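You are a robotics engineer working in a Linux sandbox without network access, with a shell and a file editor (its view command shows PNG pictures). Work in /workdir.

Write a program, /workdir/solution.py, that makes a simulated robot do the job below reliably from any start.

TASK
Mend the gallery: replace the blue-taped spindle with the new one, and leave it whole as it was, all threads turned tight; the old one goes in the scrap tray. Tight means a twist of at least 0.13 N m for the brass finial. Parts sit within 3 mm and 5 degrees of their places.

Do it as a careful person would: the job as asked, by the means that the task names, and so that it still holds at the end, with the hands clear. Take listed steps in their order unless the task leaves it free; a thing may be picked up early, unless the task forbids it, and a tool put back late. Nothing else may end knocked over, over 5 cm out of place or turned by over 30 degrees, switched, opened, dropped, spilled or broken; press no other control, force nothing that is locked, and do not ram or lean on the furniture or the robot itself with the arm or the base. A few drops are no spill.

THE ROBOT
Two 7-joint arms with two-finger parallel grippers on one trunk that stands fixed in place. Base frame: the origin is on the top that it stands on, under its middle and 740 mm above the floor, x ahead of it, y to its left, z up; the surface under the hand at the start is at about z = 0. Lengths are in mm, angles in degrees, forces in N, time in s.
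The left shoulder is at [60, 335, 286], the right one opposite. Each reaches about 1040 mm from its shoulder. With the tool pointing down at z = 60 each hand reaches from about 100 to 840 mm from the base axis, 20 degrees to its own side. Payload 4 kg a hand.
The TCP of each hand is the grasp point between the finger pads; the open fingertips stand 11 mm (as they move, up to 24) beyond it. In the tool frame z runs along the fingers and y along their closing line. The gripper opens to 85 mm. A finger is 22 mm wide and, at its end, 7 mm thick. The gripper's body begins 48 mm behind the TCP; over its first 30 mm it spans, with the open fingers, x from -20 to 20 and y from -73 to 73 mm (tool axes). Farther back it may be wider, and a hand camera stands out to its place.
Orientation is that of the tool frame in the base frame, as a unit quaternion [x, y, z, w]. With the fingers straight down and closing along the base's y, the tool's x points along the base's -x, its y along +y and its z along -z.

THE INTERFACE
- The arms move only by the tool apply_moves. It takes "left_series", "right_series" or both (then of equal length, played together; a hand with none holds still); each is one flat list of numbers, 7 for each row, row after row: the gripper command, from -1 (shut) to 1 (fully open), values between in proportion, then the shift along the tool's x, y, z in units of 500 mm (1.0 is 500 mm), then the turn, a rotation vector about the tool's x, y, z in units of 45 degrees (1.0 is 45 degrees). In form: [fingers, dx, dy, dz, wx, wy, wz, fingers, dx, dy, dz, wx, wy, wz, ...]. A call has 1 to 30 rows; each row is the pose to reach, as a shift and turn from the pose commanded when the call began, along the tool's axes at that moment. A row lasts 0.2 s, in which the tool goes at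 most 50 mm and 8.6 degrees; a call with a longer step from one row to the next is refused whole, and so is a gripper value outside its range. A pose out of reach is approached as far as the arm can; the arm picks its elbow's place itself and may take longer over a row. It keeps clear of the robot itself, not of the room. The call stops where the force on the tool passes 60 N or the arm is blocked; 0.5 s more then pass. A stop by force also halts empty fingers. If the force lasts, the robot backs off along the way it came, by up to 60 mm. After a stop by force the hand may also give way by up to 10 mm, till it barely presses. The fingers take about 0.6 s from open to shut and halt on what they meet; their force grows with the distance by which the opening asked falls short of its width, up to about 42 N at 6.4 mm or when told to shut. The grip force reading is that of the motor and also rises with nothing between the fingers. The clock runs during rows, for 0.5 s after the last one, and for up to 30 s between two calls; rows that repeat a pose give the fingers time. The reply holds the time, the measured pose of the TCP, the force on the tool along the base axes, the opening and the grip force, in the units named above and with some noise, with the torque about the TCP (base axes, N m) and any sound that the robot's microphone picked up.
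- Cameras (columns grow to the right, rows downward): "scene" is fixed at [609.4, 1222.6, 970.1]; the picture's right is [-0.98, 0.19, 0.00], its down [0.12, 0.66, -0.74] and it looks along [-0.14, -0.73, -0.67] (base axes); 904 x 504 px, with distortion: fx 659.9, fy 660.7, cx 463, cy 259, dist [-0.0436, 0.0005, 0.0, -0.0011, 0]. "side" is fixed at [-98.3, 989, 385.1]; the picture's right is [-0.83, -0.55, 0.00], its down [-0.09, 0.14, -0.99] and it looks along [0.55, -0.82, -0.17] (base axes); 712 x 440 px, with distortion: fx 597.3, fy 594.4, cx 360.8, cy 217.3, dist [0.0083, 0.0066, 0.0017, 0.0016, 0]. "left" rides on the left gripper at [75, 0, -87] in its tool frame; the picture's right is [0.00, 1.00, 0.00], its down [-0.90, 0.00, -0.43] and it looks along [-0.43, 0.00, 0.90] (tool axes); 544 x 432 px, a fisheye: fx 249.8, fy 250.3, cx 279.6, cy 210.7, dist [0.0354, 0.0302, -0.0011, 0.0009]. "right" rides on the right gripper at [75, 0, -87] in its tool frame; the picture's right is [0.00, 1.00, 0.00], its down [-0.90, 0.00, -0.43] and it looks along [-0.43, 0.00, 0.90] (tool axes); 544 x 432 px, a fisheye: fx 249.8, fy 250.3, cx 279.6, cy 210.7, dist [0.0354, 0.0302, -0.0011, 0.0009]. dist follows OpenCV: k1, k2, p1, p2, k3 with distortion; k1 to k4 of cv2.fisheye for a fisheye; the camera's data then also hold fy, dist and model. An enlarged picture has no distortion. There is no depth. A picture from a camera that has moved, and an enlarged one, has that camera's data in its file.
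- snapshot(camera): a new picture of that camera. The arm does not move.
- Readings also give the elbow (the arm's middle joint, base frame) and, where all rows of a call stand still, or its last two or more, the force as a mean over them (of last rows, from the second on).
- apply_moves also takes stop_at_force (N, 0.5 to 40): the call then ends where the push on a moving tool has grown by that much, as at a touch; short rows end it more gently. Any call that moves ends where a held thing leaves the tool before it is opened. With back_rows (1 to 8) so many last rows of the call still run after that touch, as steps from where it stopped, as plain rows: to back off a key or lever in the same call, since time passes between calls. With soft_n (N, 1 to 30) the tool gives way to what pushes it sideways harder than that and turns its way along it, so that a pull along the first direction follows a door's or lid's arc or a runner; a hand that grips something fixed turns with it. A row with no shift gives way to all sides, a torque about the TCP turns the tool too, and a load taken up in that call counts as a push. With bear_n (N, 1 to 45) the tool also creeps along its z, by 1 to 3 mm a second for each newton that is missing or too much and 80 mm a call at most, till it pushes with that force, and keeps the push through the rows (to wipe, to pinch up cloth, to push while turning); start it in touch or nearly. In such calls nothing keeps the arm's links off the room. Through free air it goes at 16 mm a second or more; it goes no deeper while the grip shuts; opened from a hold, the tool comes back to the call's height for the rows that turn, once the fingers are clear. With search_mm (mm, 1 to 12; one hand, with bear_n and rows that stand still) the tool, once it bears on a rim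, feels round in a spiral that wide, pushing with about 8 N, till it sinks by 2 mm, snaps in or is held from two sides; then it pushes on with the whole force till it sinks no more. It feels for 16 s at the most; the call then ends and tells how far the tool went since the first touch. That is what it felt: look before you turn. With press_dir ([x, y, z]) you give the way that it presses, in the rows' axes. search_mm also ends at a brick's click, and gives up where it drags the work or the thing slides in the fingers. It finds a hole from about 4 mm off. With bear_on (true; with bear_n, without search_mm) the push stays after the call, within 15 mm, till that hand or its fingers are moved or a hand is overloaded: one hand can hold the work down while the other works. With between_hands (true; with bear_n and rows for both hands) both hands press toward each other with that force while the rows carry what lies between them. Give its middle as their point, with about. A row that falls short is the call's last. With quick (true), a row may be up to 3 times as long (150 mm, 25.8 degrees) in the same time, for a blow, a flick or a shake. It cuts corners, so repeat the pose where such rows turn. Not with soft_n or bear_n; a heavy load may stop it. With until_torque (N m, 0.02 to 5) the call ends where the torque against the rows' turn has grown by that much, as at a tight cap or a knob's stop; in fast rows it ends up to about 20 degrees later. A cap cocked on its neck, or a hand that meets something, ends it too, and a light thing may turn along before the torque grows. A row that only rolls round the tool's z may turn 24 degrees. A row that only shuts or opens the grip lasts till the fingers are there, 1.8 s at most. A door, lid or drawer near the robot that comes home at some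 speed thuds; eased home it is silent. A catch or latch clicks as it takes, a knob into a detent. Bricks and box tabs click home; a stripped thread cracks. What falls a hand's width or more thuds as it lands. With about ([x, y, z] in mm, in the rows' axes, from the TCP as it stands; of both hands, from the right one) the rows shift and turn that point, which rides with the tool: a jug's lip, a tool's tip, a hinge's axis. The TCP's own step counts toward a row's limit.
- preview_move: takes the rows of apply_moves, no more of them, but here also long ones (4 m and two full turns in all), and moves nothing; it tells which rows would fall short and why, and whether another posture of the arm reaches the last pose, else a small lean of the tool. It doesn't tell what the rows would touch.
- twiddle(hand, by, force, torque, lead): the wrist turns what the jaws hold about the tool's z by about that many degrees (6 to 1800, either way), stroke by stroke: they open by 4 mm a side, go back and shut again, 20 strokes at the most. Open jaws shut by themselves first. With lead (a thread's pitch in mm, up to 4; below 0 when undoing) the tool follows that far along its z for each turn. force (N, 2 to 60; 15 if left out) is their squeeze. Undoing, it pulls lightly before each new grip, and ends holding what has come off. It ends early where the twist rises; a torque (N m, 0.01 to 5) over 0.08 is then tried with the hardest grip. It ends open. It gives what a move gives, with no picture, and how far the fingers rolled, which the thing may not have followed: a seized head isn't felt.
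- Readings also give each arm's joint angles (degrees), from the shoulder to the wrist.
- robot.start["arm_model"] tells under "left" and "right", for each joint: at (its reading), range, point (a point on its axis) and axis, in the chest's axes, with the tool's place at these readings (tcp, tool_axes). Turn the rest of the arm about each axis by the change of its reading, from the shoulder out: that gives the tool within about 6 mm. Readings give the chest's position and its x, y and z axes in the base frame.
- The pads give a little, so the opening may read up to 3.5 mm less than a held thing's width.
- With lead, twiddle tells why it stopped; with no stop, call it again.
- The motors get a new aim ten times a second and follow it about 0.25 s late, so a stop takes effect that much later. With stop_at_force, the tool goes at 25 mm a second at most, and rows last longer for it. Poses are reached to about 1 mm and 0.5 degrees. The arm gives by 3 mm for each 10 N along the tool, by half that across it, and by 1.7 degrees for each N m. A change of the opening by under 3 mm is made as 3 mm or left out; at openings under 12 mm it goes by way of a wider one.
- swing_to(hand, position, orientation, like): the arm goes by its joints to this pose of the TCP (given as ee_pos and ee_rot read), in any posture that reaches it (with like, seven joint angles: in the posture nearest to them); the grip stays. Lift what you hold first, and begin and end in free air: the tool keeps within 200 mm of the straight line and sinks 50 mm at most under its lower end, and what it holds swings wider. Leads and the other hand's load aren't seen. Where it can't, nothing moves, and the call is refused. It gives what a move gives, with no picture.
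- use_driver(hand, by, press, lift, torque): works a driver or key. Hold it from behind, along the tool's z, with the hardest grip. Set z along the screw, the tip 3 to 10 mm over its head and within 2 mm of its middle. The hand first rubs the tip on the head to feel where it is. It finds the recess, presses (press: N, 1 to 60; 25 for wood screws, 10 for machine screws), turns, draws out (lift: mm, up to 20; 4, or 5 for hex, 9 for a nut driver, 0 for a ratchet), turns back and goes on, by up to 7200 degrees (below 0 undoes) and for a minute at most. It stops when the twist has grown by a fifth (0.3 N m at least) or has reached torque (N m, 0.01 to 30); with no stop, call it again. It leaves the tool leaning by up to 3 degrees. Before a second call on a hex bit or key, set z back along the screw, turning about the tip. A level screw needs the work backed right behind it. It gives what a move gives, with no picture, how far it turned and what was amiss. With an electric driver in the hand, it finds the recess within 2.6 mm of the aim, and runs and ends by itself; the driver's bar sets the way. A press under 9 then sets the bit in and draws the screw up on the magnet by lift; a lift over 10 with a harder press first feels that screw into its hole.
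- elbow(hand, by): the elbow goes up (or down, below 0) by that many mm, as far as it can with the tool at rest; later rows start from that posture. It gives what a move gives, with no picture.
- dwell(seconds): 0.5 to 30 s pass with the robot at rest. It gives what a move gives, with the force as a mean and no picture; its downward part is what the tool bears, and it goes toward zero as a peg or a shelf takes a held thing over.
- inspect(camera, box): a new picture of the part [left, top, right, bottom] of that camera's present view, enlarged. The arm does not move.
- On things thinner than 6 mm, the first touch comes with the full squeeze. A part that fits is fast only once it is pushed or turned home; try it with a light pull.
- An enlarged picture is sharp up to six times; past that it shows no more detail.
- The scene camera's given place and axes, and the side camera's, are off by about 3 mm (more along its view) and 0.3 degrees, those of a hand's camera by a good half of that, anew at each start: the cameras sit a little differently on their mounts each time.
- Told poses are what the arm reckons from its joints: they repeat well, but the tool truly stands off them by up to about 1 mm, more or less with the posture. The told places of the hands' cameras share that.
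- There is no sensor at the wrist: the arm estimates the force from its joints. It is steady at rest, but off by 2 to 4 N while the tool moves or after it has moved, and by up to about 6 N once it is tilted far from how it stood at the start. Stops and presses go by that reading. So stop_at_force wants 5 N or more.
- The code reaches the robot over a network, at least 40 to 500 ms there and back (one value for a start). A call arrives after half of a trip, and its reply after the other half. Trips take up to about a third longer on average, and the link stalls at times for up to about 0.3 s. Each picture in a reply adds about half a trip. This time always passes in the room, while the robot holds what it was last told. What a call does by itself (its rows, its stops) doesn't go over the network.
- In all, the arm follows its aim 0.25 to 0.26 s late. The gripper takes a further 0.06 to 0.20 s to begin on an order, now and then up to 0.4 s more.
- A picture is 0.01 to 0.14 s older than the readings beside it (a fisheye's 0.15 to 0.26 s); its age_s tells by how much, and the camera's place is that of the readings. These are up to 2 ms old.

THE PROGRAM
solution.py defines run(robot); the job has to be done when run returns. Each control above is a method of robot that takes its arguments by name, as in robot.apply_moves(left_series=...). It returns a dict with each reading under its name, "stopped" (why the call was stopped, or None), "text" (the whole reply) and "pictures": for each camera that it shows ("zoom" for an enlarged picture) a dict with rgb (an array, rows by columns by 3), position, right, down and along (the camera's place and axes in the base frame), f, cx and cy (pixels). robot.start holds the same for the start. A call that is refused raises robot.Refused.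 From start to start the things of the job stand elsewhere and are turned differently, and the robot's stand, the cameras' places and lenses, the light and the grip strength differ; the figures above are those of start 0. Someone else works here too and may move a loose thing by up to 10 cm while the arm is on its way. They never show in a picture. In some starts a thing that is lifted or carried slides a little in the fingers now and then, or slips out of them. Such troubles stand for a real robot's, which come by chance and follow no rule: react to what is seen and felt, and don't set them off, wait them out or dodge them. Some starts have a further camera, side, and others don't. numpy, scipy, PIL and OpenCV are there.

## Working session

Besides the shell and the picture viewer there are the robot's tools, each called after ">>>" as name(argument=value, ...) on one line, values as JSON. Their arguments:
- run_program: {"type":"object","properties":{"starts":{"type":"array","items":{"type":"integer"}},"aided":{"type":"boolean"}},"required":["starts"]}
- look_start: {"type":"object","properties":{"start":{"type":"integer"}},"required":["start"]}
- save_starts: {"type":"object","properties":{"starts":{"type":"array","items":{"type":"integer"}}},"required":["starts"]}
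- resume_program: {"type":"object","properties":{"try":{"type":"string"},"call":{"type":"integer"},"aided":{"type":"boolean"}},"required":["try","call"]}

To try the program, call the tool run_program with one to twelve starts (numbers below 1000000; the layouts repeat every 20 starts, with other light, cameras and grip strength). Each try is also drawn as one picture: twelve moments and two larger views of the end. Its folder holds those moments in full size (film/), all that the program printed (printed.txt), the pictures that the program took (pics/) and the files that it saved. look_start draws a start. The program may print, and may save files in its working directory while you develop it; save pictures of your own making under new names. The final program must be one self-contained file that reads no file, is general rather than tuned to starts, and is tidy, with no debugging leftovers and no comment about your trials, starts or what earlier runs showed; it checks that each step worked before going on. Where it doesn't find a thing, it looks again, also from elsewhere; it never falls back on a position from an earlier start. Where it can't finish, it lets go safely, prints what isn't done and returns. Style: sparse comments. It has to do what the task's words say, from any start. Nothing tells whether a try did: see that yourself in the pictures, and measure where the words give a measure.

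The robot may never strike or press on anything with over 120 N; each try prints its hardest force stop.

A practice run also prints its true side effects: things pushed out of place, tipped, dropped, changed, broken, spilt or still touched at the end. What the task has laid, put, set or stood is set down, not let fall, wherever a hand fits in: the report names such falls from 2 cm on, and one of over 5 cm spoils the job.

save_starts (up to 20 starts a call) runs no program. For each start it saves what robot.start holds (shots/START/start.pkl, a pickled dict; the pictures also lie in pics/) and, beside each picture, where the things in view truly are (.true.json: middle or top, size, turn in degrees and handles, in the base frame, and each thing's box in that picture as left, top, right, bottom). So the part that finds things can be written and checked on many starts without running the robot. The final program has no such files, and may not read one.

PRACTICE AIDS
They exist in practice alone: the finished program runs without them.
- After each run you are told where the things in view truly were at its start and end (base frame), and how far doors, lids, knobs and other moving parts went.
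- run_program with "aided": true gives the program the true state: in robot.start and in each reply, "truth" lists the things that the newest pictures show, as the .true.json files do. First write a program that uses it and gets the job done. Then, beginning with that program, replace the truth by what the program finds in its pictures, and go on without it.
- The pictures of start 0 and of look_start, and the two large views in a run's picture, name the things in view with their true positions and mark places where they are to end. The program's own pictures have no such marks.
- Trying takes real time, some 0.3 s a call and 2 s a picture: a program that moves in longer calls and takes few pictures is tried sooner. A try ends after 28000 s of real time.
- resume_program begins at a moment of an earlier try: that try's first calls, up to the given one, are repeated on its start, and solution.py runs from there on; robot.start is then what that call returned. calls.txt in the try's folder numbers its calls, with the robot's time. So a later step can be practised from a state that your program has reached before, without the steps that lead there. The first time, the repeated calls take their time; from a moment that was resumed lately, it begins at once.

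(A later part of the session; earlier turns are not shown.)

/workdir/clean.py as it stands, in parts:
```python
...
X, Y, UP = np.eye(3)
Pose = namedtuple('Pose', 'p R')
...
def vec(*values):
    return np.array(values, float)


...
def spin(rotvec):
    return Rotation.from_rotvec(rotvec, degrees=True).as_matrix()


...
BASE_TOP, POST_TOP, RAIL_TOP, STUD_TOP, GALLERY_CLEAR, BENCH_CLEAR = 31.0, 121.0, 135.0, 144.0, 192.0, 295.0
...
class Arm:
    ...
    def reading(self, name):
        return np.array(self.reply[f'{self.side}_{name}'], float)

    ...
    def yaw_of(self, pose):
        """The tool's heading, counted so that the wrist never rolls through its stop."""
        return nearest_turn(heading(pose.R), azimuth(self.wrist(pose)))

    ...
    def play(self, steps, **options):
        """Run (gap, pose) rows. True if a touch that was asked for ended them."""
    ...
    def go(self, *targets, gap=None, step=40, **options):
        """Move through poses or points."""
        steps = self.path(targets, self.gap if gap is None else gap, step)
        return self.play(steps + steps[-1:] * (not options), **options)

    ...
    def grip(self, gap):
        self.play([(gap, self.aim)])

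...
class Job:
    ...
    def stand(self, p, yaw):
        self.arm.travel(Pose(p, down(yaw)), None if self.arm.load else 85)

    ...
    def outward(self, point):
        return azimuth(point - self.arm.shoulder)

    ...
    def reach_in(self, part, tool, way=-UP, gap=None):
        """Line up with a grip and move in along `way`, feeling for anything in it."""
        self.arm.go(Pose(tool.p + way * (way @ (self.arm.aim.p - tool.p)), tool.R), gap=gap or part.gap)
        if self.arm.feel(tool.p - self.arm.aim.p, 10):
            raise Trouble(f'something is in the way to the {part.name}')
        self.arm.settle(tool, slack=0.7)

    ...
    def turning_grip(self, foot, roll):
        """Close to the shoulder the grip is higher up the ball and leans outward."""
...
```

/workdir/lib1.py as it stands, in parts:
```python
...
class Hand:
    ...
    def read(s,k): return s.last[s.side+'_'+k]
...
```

View /workdir/pics/m.png

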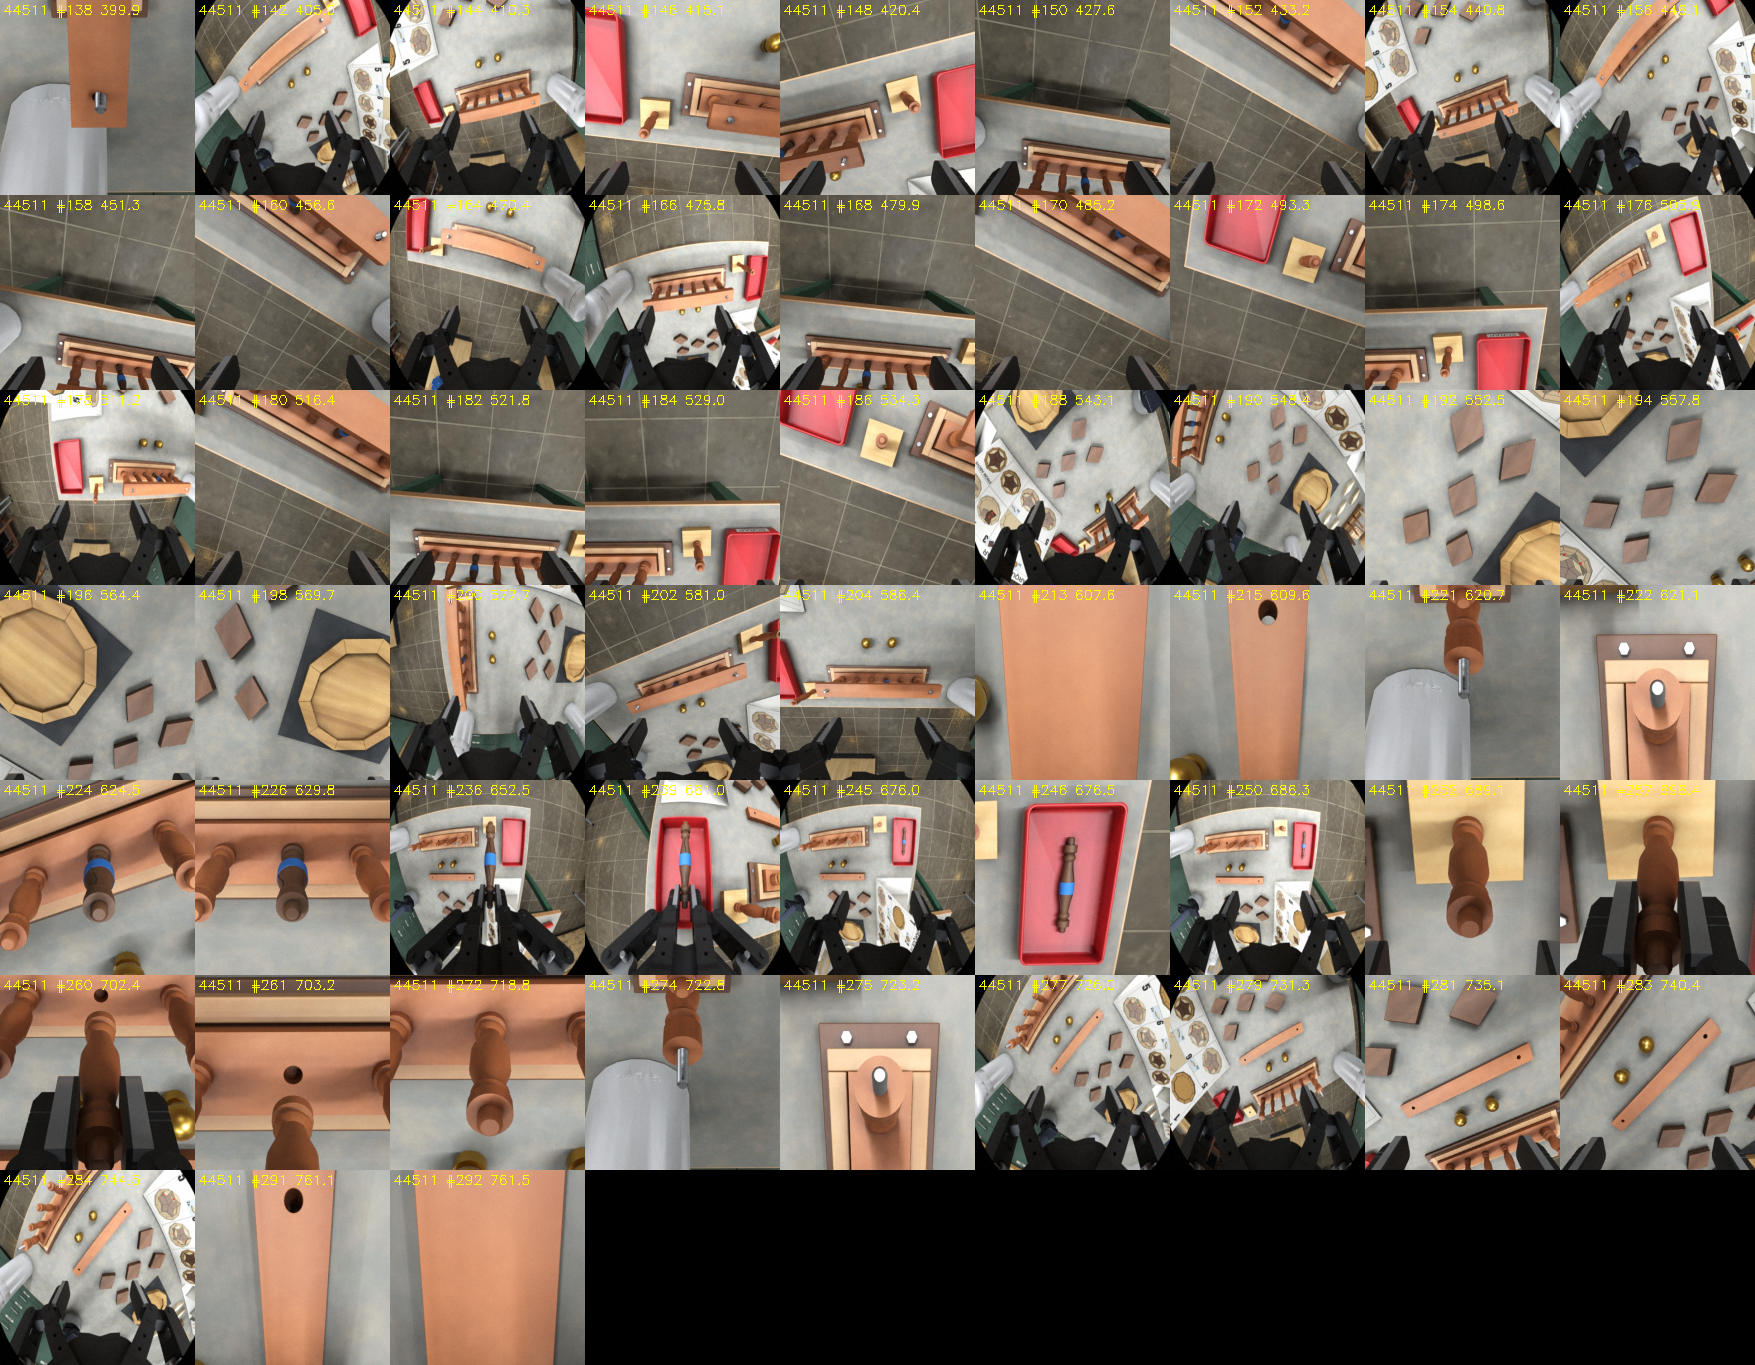

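View /workdir/pics/m2.png

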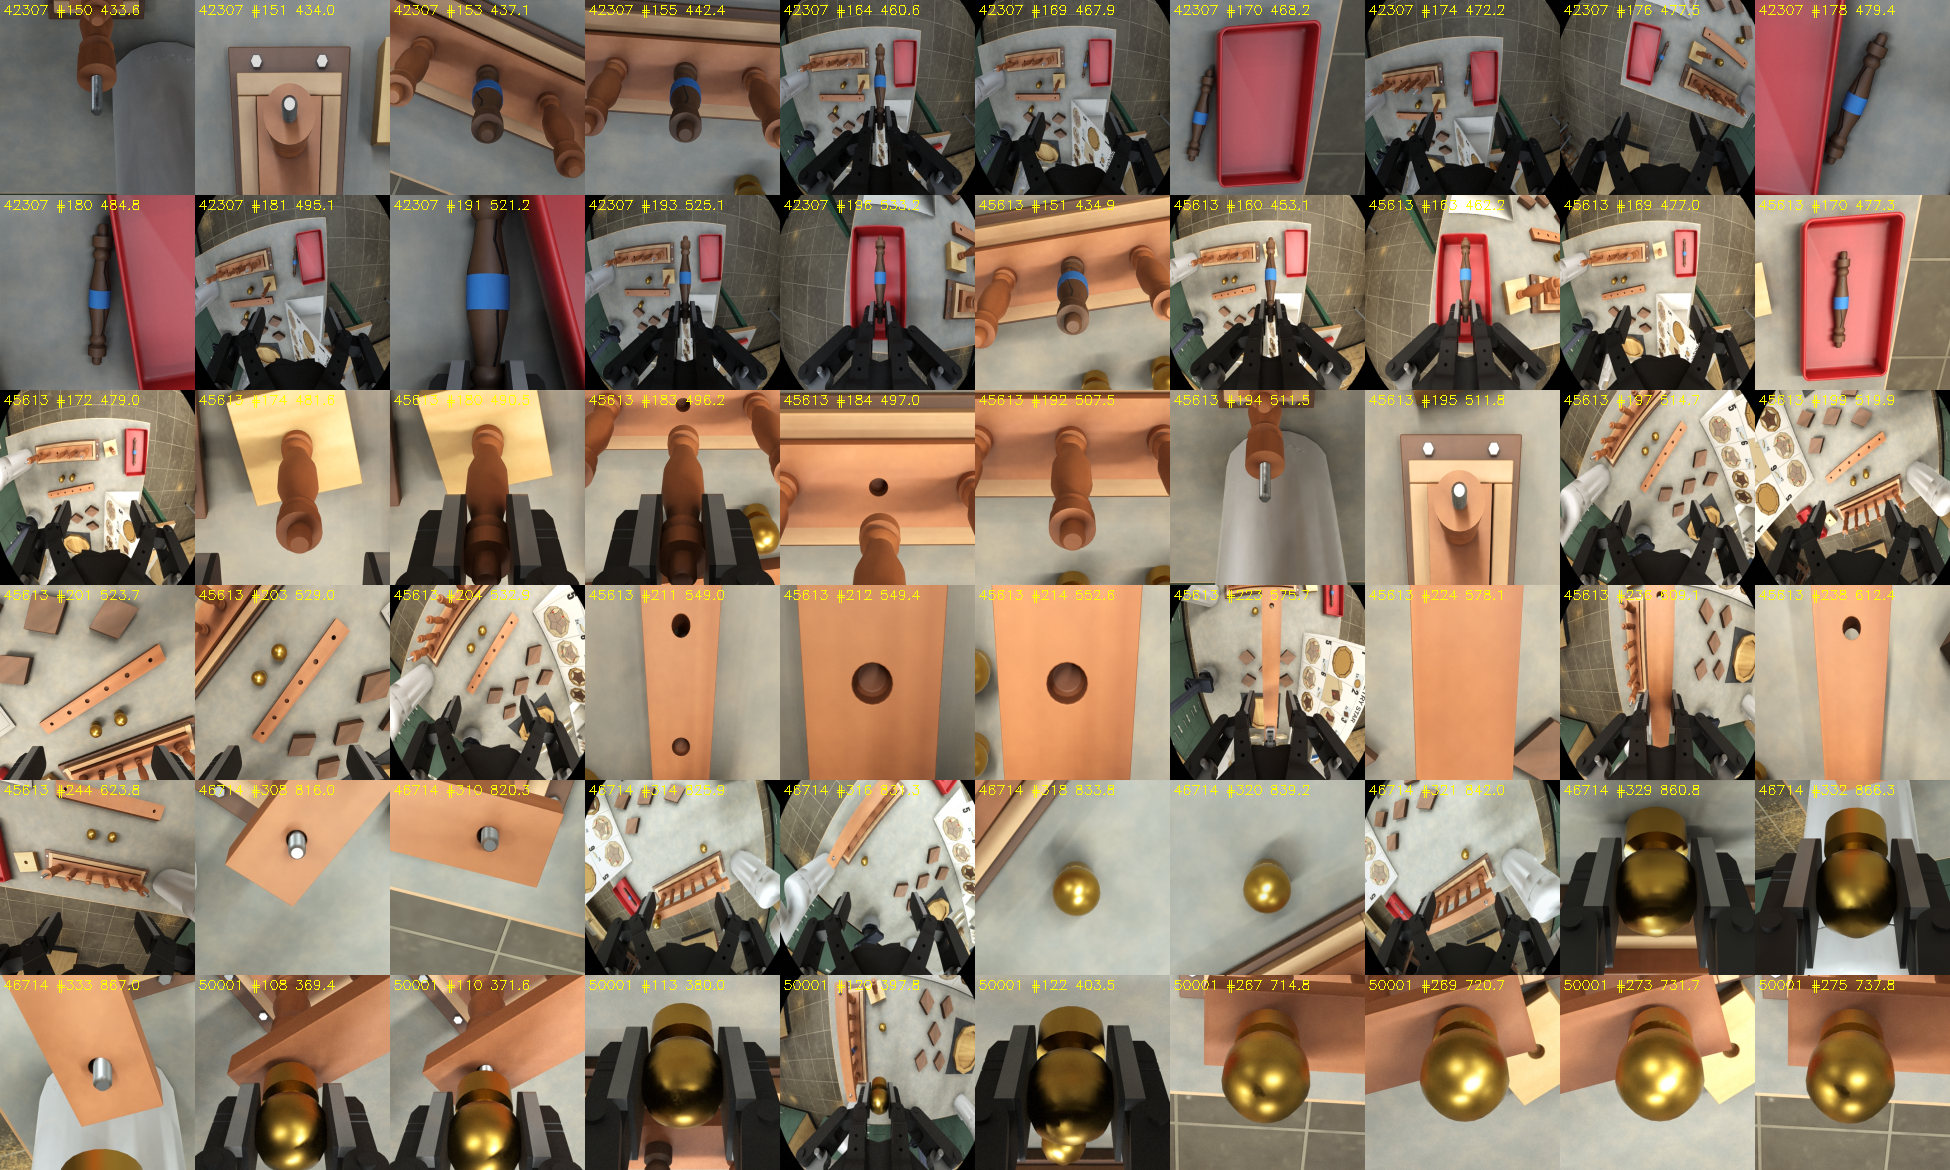

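```bash
cd /workdir; cp solution.py final_v6.py; grep -h "TWIDDLE" runs/045_*/dbg.txt | cut -c1-260 | head -8; tail -22 runs/051_start40100/calls.txt | head -3; tail -8 runs/051_start43409/calls.txt
cp clean.py solution.py; cat >> solution.py <<'E'

def run(robot):
    robot.start['pictures']=robot.snapshot(camera='left')['pictures']
    J=Job(robot); a=J.arm; f=J.finials[0]
    foot=vec(413,341,RAIL_TOP)
    J.stand(foot+90*UP,J.outward(foot))
    J.reach_in(f,J.turning_grip(foot,0)); a.grip(0)
    def mz():
        a.reply=robot.dwell(seconds=0.5); return a.reading('moment')[2]
    s=a.aim; print('grip',a.width,a.reading('grasp_force'),'Mz at rest',mz())
    for by in (2,4,6,8,10,12,15,18,21):
        a.play([(0,Pose(s.p,s.R@spin(UP*by)))]*2); print('cw',by,'Mz',mz(),'yaw %.1f'%(a.yaw_of(s)-a.yaw_of(a.pose)))
    a.grip(38); print('open Mz',mz())
    s=a.aim
    for by in (3,6,9):
        a.play([(38,Pose(s.p,s.R@spin(UP*by)))]*2); print('free cw',by,'Mz',mz())
    a.go(a.aim.p+60*UP)
E
```

```text
#278 TWIDDLE 712.5 36.0 [460.6, 289.4, 174.7] [-26.2, 28.7, -45.3, 105.3, 24.4, 56.1, -37.9] the twist at the wrist rose to the torque asked for
#343 TWIDDLE 912.9 11.0 [237.0, 289.3, 174.2] [61.6, -9.8, 43.2, 141.6, 9.4, 45.9, -11.2] the twist at the wrist rose to the torque asked for
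#273 TWIDDLE 736.3 21.0 [412.8, 440.3, 175.5] [-55.1, 26.7, -51.7, 110.8, 25.6, 54.9, -23.6] the twist at the wrist rose to the torque asked for
#338 TWIDDLE 946.7 11.0 [188.6, 439.7, 174.2] [-1.2, -10.4, 34.5, 142.6, 7.7, 46.5, -10.2] the twist at the wrist rose to the torque asked for
#277 TWIDDLE 673.2 12.0 [464.0, 289.9, 174.2] [-30.4, 31.8, -52.4, 104.6, 29.1, 58.1, -36.6] the twist at the wrist rose to the torque asked for
#354 TWIDDLE 884.5 11.0 [240.7, 289.0, 174.0] [63.5, -9.0, 45.7, 140.9, 8.9, 46.1, -12.8] the twist at the wrist rose to the torque asked for
#381 TWIDDLE 901.3 12.0 [461.2, 289.2, 174.1] [-30.0, 31.5, -52.2, 104.9, 29.1, 58.1, -26.1] the twist at the wrist rose to the torque asked for
#445 TWIDDLE 1098.7 11.0 [237.2, 289.3, 173.9] [60.5, -9.3, 42.3, 141.4, 8.9, 45.9, -19.2] the twist at the wrist rose to the torque asked for
491 1463.2 s apply_moves
492 1470.0 s apply_moves
493 1472.3 s apply_moves
357 927.4 s apply_moves
358 927.5 s snapshot
359 927.7 s inspect
360 928.8 s apply_moves
361 935.6 s swing_to
362 939.0 s apply_moves
363 939.1 s snapshot
364 942.7 s apply_moves
```

>>> resume_program(try="051_start43409", call=364)

```text
start 43409: the program ran to its end; ended at 982 s after 35 calls; force stops 0; side effects: none; picture: runs/052_start43409/film.png
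truly, at the start (base frame, mm): spindle middle [366.0, 340.0, 76.0], turned -180.0 degrees; spindle middle [322.0, 340.0, 76.0], turned -180.0 degrees; spindle middle [401.0, 253.0, 67.0], turned 152.0 degrees; spindle middle [234.0, 340.0, 76.0], turned -180.0 degrees; top rail middle [300.0, 340.0, 128.0], turned 180.0 degrees; brass finial middle [412.0, 340.0, 155.0], turned -180.0 degrees; brass finial middle [188.0, 340.0, 155.0], turned -180.0 degrees; blue-taped spindle middle [278.0, 340.0, 76.0], turned -180.0 degrees; scrap tray top [626.0, 312.0, 4.0], turned -178.0 degrees; parquetry leaflet middle [589.0, -40.0, 133.0], turned -90.0 degrees; broad diamond middle [420.0, -20.0, 10.0], turned -99.0 degrees; broad diamond middle [420.0, 75.0, 10.0], turned -83.0 degrees; broad diamond middle [325.0, 28.0, 10.0], turned -86.0 degrees; gallery base middle [300.0, 340.0, 77.0], turned -180.0 degrees; broad diamond middle [230.0, -20.0, 10.0], turned -82.0 degrees; broad diamond middle [230.0, 75.0, 10.0], turned -96.0 degrees
truly, at the end (base frame, mm): spindle middle [366.0, 340.0, 76.0], turned -180.0 degrees; spindle middle [323.0, 340.0, 76.0], turned -179.0 degrees; spindle middle [279.0, 340.0, 76.0], turned 153.0 degrees; spindle middle [235.0, 340.0, 76.0], turned -178.0 degrees; top rail middle [301.0, 340.0, 128.0], turned 180.0 degrees; brass finial middle [413.0, 340.0, 155.0], turned -124.0 degrees; brass finial middle [189.0, 341.0, 155.0], turned -153.0 degrees; blue-taped spindle middle [626.0, 314.0, 12.0], turned 2.0 degrees; scrap tray top [626.0, 312.0, 4.0], turned -178.0 degrees; gallery base middle [301.0, 340.0, 77.0], turned 180.0 degrees; spindle block middle [401.0, 253.0, 11.0], turned 152.0 degrees; scrap tray middle [626.0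, 312.0, 18.0], turned -178.0 degrees; broad diamond middle [420.0, 75.0, 10.0], turned -83.0 degrees; broad diamond middle [230.0, 75.0, 10.0], turned -96.0 degrees; broad diamond middle [325.0, 28.0, 10.0], turned -86.0 degrees; slim diamond middle [420.0, -380.0, 10.0], turned -99.0 degrees
grip 25.7 37.1 Mz at rest 0.03
cw 2 Mz 0.15 yaw 1.9
cw 4 Mz 0.14 yaw 3.8
cw 6 Mz 0.11 yaw 5.8
cw 8 Mz 0.15 yaw 7.8
cw 10 Mz 0.19 yaw 9.7
cw 12 Mz 0.12 yaw 11.6
cw 15 Mz 0.0 yaw 14.8
cw 18 Mz 0.09 yaw 17.9
cw 21 Mz 0.03 yaw 20.9
open Mz -0.07
free cw 3 Mz -0.08
free cw 6 Mz -0.15
free cw 9 Mz -0.12
```

```bash
cd /workdir; cp final_v6.py solution.py; cmp solution.py runs/051_start43409/solution.py && echo restored
```

```text
restored
```

```bash
cd /workdir; ls runs | awk -F_ '{print $1}' | uniq -c | tr -s ' \n' ' '; echo; for d in runs/00* runs/01[0-5]*; do n=$(grep -ci "torque\|twist\|twiddle" $d/printed.txt); [ $n -gt 0 ] && echo $d $n $(wc -l < $d/printed.txt); done; cat tq.py | head -40
```

```text
 1 002 1 003 1 004 1 005 1 006 1 007 1 008 1 009 1 010 1 011 1 012 1 013 6 014 1 015 3 016 1 017 2 018 8 019 2 020 5 021 6 022 6 023 6 024 6 025 1 026 1 027 1 028 1 029 1 030 1 031 3 032 5 033 6 034 6 035 12 036 2 037 12 038 12 039 12 040 1 041 4 042 4 043 4 044 12 045 12 046 10 047 10 048 1 049 1 050 12 051 1 052 
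runs/011_start0 1 6
runs/013_start0 6 11
_run0=run
def run(robot):
    J=Job(robot); A=J.arm
    J.make_room(); J.survey()
    def yaw(f):
        r=robot.snapshot(camera='left'); p=J.on_gallery(f.post,z=155).p
        return [t['yaw'] for t in r['truth'] if 'finial' in t['name'] and abs(t['centre'][0]-p[0])<20]
    mz=lambda: float(A.reading('moment')[2])
    def dw(n,s):
        out=[]
        for _ in range(n):
            A.reply=robot.dwell(seconds=s); out.append(mz())
        return out
    for f in J.finials:
        foot,_=J.measure_on_post(f)
        start=J.turning_grip(at_height(foot,RAIL_TOP),20); back=J.turning_grip(at_height(foot,RAIL_TOP),-20)
        J.reach_in(f,start)
        print(f.name,'initial',yaw(f),'dwell .5',dw(4,.5),'dwell 3',dw(3,3))
        for k in range(3):
            A.stroke(start,40,0,f.gap,0*UP); a=mz(); b=dw(2,2); A.grip(f.gap); c=dw(2,2)
            print(' cw',a,b,'open',c,yaw(f),A.reading('grasp_force'))
        for k in range(2):
            A.stroke(back,-40,0,f.gap,0*UP); a=mz(); b=dw(1,2); A.grip(f.gap); c=dw(1,2)
            print(' ccw',a,b,'open',c,yaw(f))
        A.stroke(start,40,0,f.gap,0*UP); a=mz(); b=dw(2,2); A.grip(f.gap); c=dw(2,2)
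        print(' cw loose',a,b,'open',c,yaw(f))
        A.go(start)
        for tq in (0.05,0.13,0.2,0.3):
            r=robot.twiddle(hand='left',by=60,force=40,torque=tq); A.reply=r; A.aim=A.pose
            print(' tw',tq,r['t'],r['stopped'],r['fingers rolled'],yaw(f))
        for k in range(2):
            A.stroke(start,40,0,f.gap,0*UP); a=mz(); b=dw(2,2); A.grip(f.gap); c=dw(2,2)
            print(' cw',a,b,'open',c,yaw(f))
        J.leave_finial(f)
```

```bash
cd /workdir; for d in runs/*; do if grep -q "cw loose\| tw " $d/printed.txt 2>/dev/null; then echo == $d; cut -c1-200 $d/printed.txt; fi; done; echo; cut -c1-260 runs/013_start0/printed.txt; cut -c1-260 runs/011_start0/printed.txt
```

```text
== runs/037_start106
far finial initial [-180.0] dwell .5 [0.1, 0.09, 0.1, 0.09] dwell 3 [0.11, 0.1, 0.1]
 cw 0.06 [-0.02, -0.03] open [-0.07, -0.06] [158.0] 0.1
 cw 0.1 [0.05, 0.06] open [0.01, 0.01] [158.0] 0.1
 cw 0.09 [-0.09, -0.11] open [-0.12, -0.11] [157.0] 0.0
 ccw -0.19 [-0.19] open [-0.19] [-178.0]
 ccw -0.15 [-0.15] open [-0.01] [-138.0]
 cw loose 0.13 [0.08, 0.11] open [0.1, 0.11] [-178.0]
 tw 0.05 148.6 the twist at the wrist rose to the torque asked for 2.0 [178.0]
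 tw 0.13 161.0 the twist at the wrist rose to the torque asked for 2.0 [170.0]
 tw 0.2 173.3 the twist at the wrist rose to the torque asked for 2.0 [164.0]
 tw 0.3 185.7 the twist at the wrist rose to the torque asked for 1.0 [160.0]
 cw 0.07 [0.01, 0.0] open [-0.07, -0.07] [158.0]
 cw -0.01 [-0.09, -0.07] open [-0.08, -0.06] [158.0]
near finial initial [180.0] dwell .5 [-0.02, -0.03, -0.03, -0.04] dwell 3 [-0.04, -0.03, -0.04]
 cw 0.11 [0.05, 0.02] open [-0.11, -0.11] [158.0] 0.0
 cw 0.23 [0.1, 0.11] open [0.04, 0.04] [158.0] 0.1
 cw 0.08 [-0.09, -0.09] open [-0.13, -0.13] [157.0] 0.0
 ccw -0.02 [0.03] open [0.03] [-169.0]
 ccw -0.17 [-0.13] open [-0.16] [-128.0]
 cw loose -0.15 [-0.14, -0.14] open [-0.11, -0.12] [-168.0]
 tw 0.05 333.0 the twist at the wrist rose to the torque asked for 2.0 [-180.0]
 tw 0.13 345.4 the twist at the wrist rose to the torque asked for 1.0 [170.0]
 tw 0.2 357.8 the twist at the wrist rose to the torque asked for 2.0 [165.0]
 tw 0.3 370.2 the twist at the wrist rose to the torque asked for 1.0 [160.0]
 cw 0.12 [-0.02, -0.01] open [-0.07, -0.09] [158.0]
 cw 0.03 [-0.25, -0.04] open [-0.19, -0.18] [157.0]
== runs/037_start108
far finial initial [-180.0] dwell .5 [-0.09, -0.09, -0.08, -0.08] dwell 3 [-0.08, -0.08, -0.08]
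 cw 0.18 [0.08, 0.08] open [0.03, 0.03] [157.0] 0.1
 cw 0.11 [0.0, 0.03] open [-0.04, -0.04] [157.0] 0.0
 cw 0.05 [-0.03, -0.04] open [-0.08, -0.08] [156.0] 0.0
 ccw 0.08 [0.09] open [0.07] [179.0]
 ccw -0.12 [-0.12] open [-0.14] [-140.0]
 cw loose -0.06 [-0.08, -0.07] open [-0.07, -0.07] [180.0]
 tw 0.05 162.5 the twist at the wrist rose to the torque asked for 1.0 [177.0]
 tw 0.13 175.3 the twist at the wrist rose to the torque asked for 2.0 [170.0]
 tw 0.2 188.1 the twist at the wrist rose to the torque asked for 2.0 [165.0]
 tw 0.3 200.9 the twist at the wrist rose to the torque asked for 2.0 [159.0]
 cw 0.18 [0.1, 0.07] open [0.0, 0.0] [157.0]
 cw 0.04 [-0.01, -0.01] open [-0.09, -0.08] [157.0]
near finial initial [180.0] dwell .5 [-0.08, -0.08, -0.08, -0.08] dwell 3 [-0.08, -0.08, -0.08]
 cw 0.27 [0.08, 0.06] open [-0.02, -0.02] [156.0] 0.1
 cw 0.37 [0.17, 0.13] open [0.04, 0.04] [154.0] 0.0
 cw 0.19 [0.06, 0.04] open [-0.06, -0.06] [153.0] 0.1
 ccw -0.12 [-0.09] open [-0.02] [-175.0]
 ccw -0.05 [-0.05] open [0.01] [-135.0]
 cw loose -0.02 [-0.02, -0.02] open [0.03, 0.04] [-175.0]
 tw 0.05 361.1 the twist at the wrist rose to the torque asked for 2.0 [180.0]
 tw 0.13 374.0 the twist at the wrist rose to the torque asked for 2.0 [169.0]
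 tw 0.2 386.9 the twist at the wrist rose to the torque asked for 2.0 [164.0]
 tw 0.3 399.7 the twist at the wrist rose to the torque asked for 2.0 [158.0]
 cw 0.25 [0.1, 0.07] open [-0.01, -0.01] [153.0]
 cw 0.44 [0.24, 0.22] open [0.14, 0.15] [153.0]

tw 0.13 531.0 [461.2, 389.2, 173.5] yaw 44.9 F [0.4, -0.7, -0.1] Mz -0.06 0.1 | [461.0, 390.0, 155.0] 70.0 -180.0 the twist at the wrist rose to the torque asked for ['fingers rolled: 1.0']
   X ['fingers rolled: 1.0', 'strokes: 2', 'stopped: the twist at the wrist rose to the torque asked for']
tw 0.2 543.0 [461.5, 389.6, 173.6] yaw 42.7 F [0.5, -1.8, 0.7] Mz 0.06 0.0 | [462.0, 390.0, 155.0] 68.0 -180.0 the twist at the wrist rose to the torque asked for ['fingers rolled: 2.0']
   X ['fingers rolled: 2.0', 'strokes: 2', 'stopped: the twist at the wrist rose to the torque asked for']
tw 0.3 555.1 [461.7, 389.7, 173.6] yaw 38.5 F [0.3, -1.4, 1.0] Mz -0.15 0.0 | [462.0, 390.0, 155.0] 65.0 -180.0 the twist at the wrist rose to the torque asked for ['fingers rolled: 2.0']
   X ['fingers rolled: 2.0', 'strokes: 2', 'stopped: the twist at the wrist rose to the torque asked for']
hard 559.6 [461.8, 389.7, 173.3] yaw 45.7 F [1.2, -2.3, 0.5] Mz 0.46 41.4 | [461.0, 390.0, 155.0] 60.0 180.0  []
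hard 561.2 [461.9, 389.6, 173.2] yaw 30.6 F [1.8, -1.9, 0.4] Mz 0.21 41.7 | [461.0, 389.0, 155.0] 59.0 180.0  []
hard 562.8 [461.4, 389.6, 173.1] yaw 15.4 F [0.4, -1.6, 2.0] Mz 0.09 41.8 | [461.0, 390.0, 155.0] 58.0 180.0  []
hard 564.4 [461.4, 389.3, 173.0] yaw 0.6 F [-0.2, -1.8, 0.1] Mz 0.05 41.5 | [461.0, 389.0, 155.0] 58.0 180.0  []
open 566.4 [461.4, 389.3, 173.0] yaw -0.1 F [-0.4, -1.0, -0.1] Mz -0.26 0.1 | [461.0, 389.0, 155.0] 58.0 180.0  []
1890 464.5 [461.8, 390.4, 173.9] yaw -135.2 F [0.4, -0.7, 0.3] Mz -0.18 19.9 | [461.0, 390.0, 156.0] 1.0 180.0  []
step 474.4 [461.3, 389.7, 173.9] yaw 107.4 F [0.5, -1.5, -1.2] Mz -0.19 20.2 | [461.0, 390.0, 156.0] -26.0 180.0 stopped in row 4 (left hand): the torque grew by the amount asked; the commanded pose is now the measured one []
fine 476.5 [461.3, 389.7, 173.9] yaw 104.4 F [0.0, -1.2, 0.9] Mz -0.2 20.2 | [461.0, 390.0, 156.0] -29.0 180.0  []
fine 478.7 [461.2, 389.7, 173.9] yaw 101.7 F [0.2, -0.5, 1.0] Mz -0.01 20.0 | [461.0, 390.0, 156.0] -32.0 180.0  []
fine 480.8 [461.2, 389.6, 173.9] yaw 98.5 F [-0.5, -1.3, 0.2] Mz 0.0 20.7 | [461.0, 390.0, 156.0] -35.0 180.0  []
fine 483.0 [461.2, 389.6, 173.9] yaw 95.3 F [-0.3, -0.7, -0.2] Mz -0.21 19.8 | [461.0, 390.0, 156.0] -38.0 180.0  []
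```

```bash
cd /workdir; sed -n '110,128p;262,292p' runs/051_start50001/calls.txt | tr '\n' ';'; echo; cmp solution.py clean.py && cmp solution.py runs/051_start52205/solution.py && echo "solution.py is the tested clean file"; python3 -c "import ast;ast.parse(open('solution.py').read())"
```

```text
110 371.6 s inspect;111 373.7 s apply_moves;112 379.5 s apply_moves;113 380.0 s inspect;114 382.0 s apply_moves;115 385.6 s apply_moves;116 388.7 s apply_moves;117 390.7 s apply_moves;118 394.8 s swing_to;119 397.2 s apply_moves;120 397.8 s snapshot;121 403.0 s apply_moves;122 403.5 s inspect;123 405.5 s apply_moves;124 409.7 s apply_moves;125 411.1 s apply_moves;126 412.9 s apply_moves;127 417.4 s apply_moves;128 417.9 s inspect;262 705.7 s apply_moves;263 707.6 s apply_moves;264 709.0 s apply_moves;265 710.7 s apply_moves;266 714.3 s apply_moves;267 714.8 s inspect;268 720.2 s apply_moves;269 720.7 s inspect;270 723.5 s apply_moves;271 727.9 s swing_to;272 731.2 s apply_moves;273 731.7 s inspect;274 737.1 s apply_moves;275 737.8 s inspect;276 744.9 s apply_moves;277 747.8 s apply_moves;278 749.3 s apply_moves;279 755.3 s apply_moves;280 764.7 s apply_moves;281 773.8 s apply_moves;282 783.3 s apply_moves;283 792.9 s apply_moves;284 802.7 s apply_moves;285 812.1 s apply_moves;286 821.8 s apply_moves;287 823.3 s apply_moves;288 828.5 s apply_moves;289 841.9 s twiddle;290 843.0 s apply_moves;291 844.8 s apply_moves;292 848.3 s apply_moves;
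solution.py is the tested clean file
```

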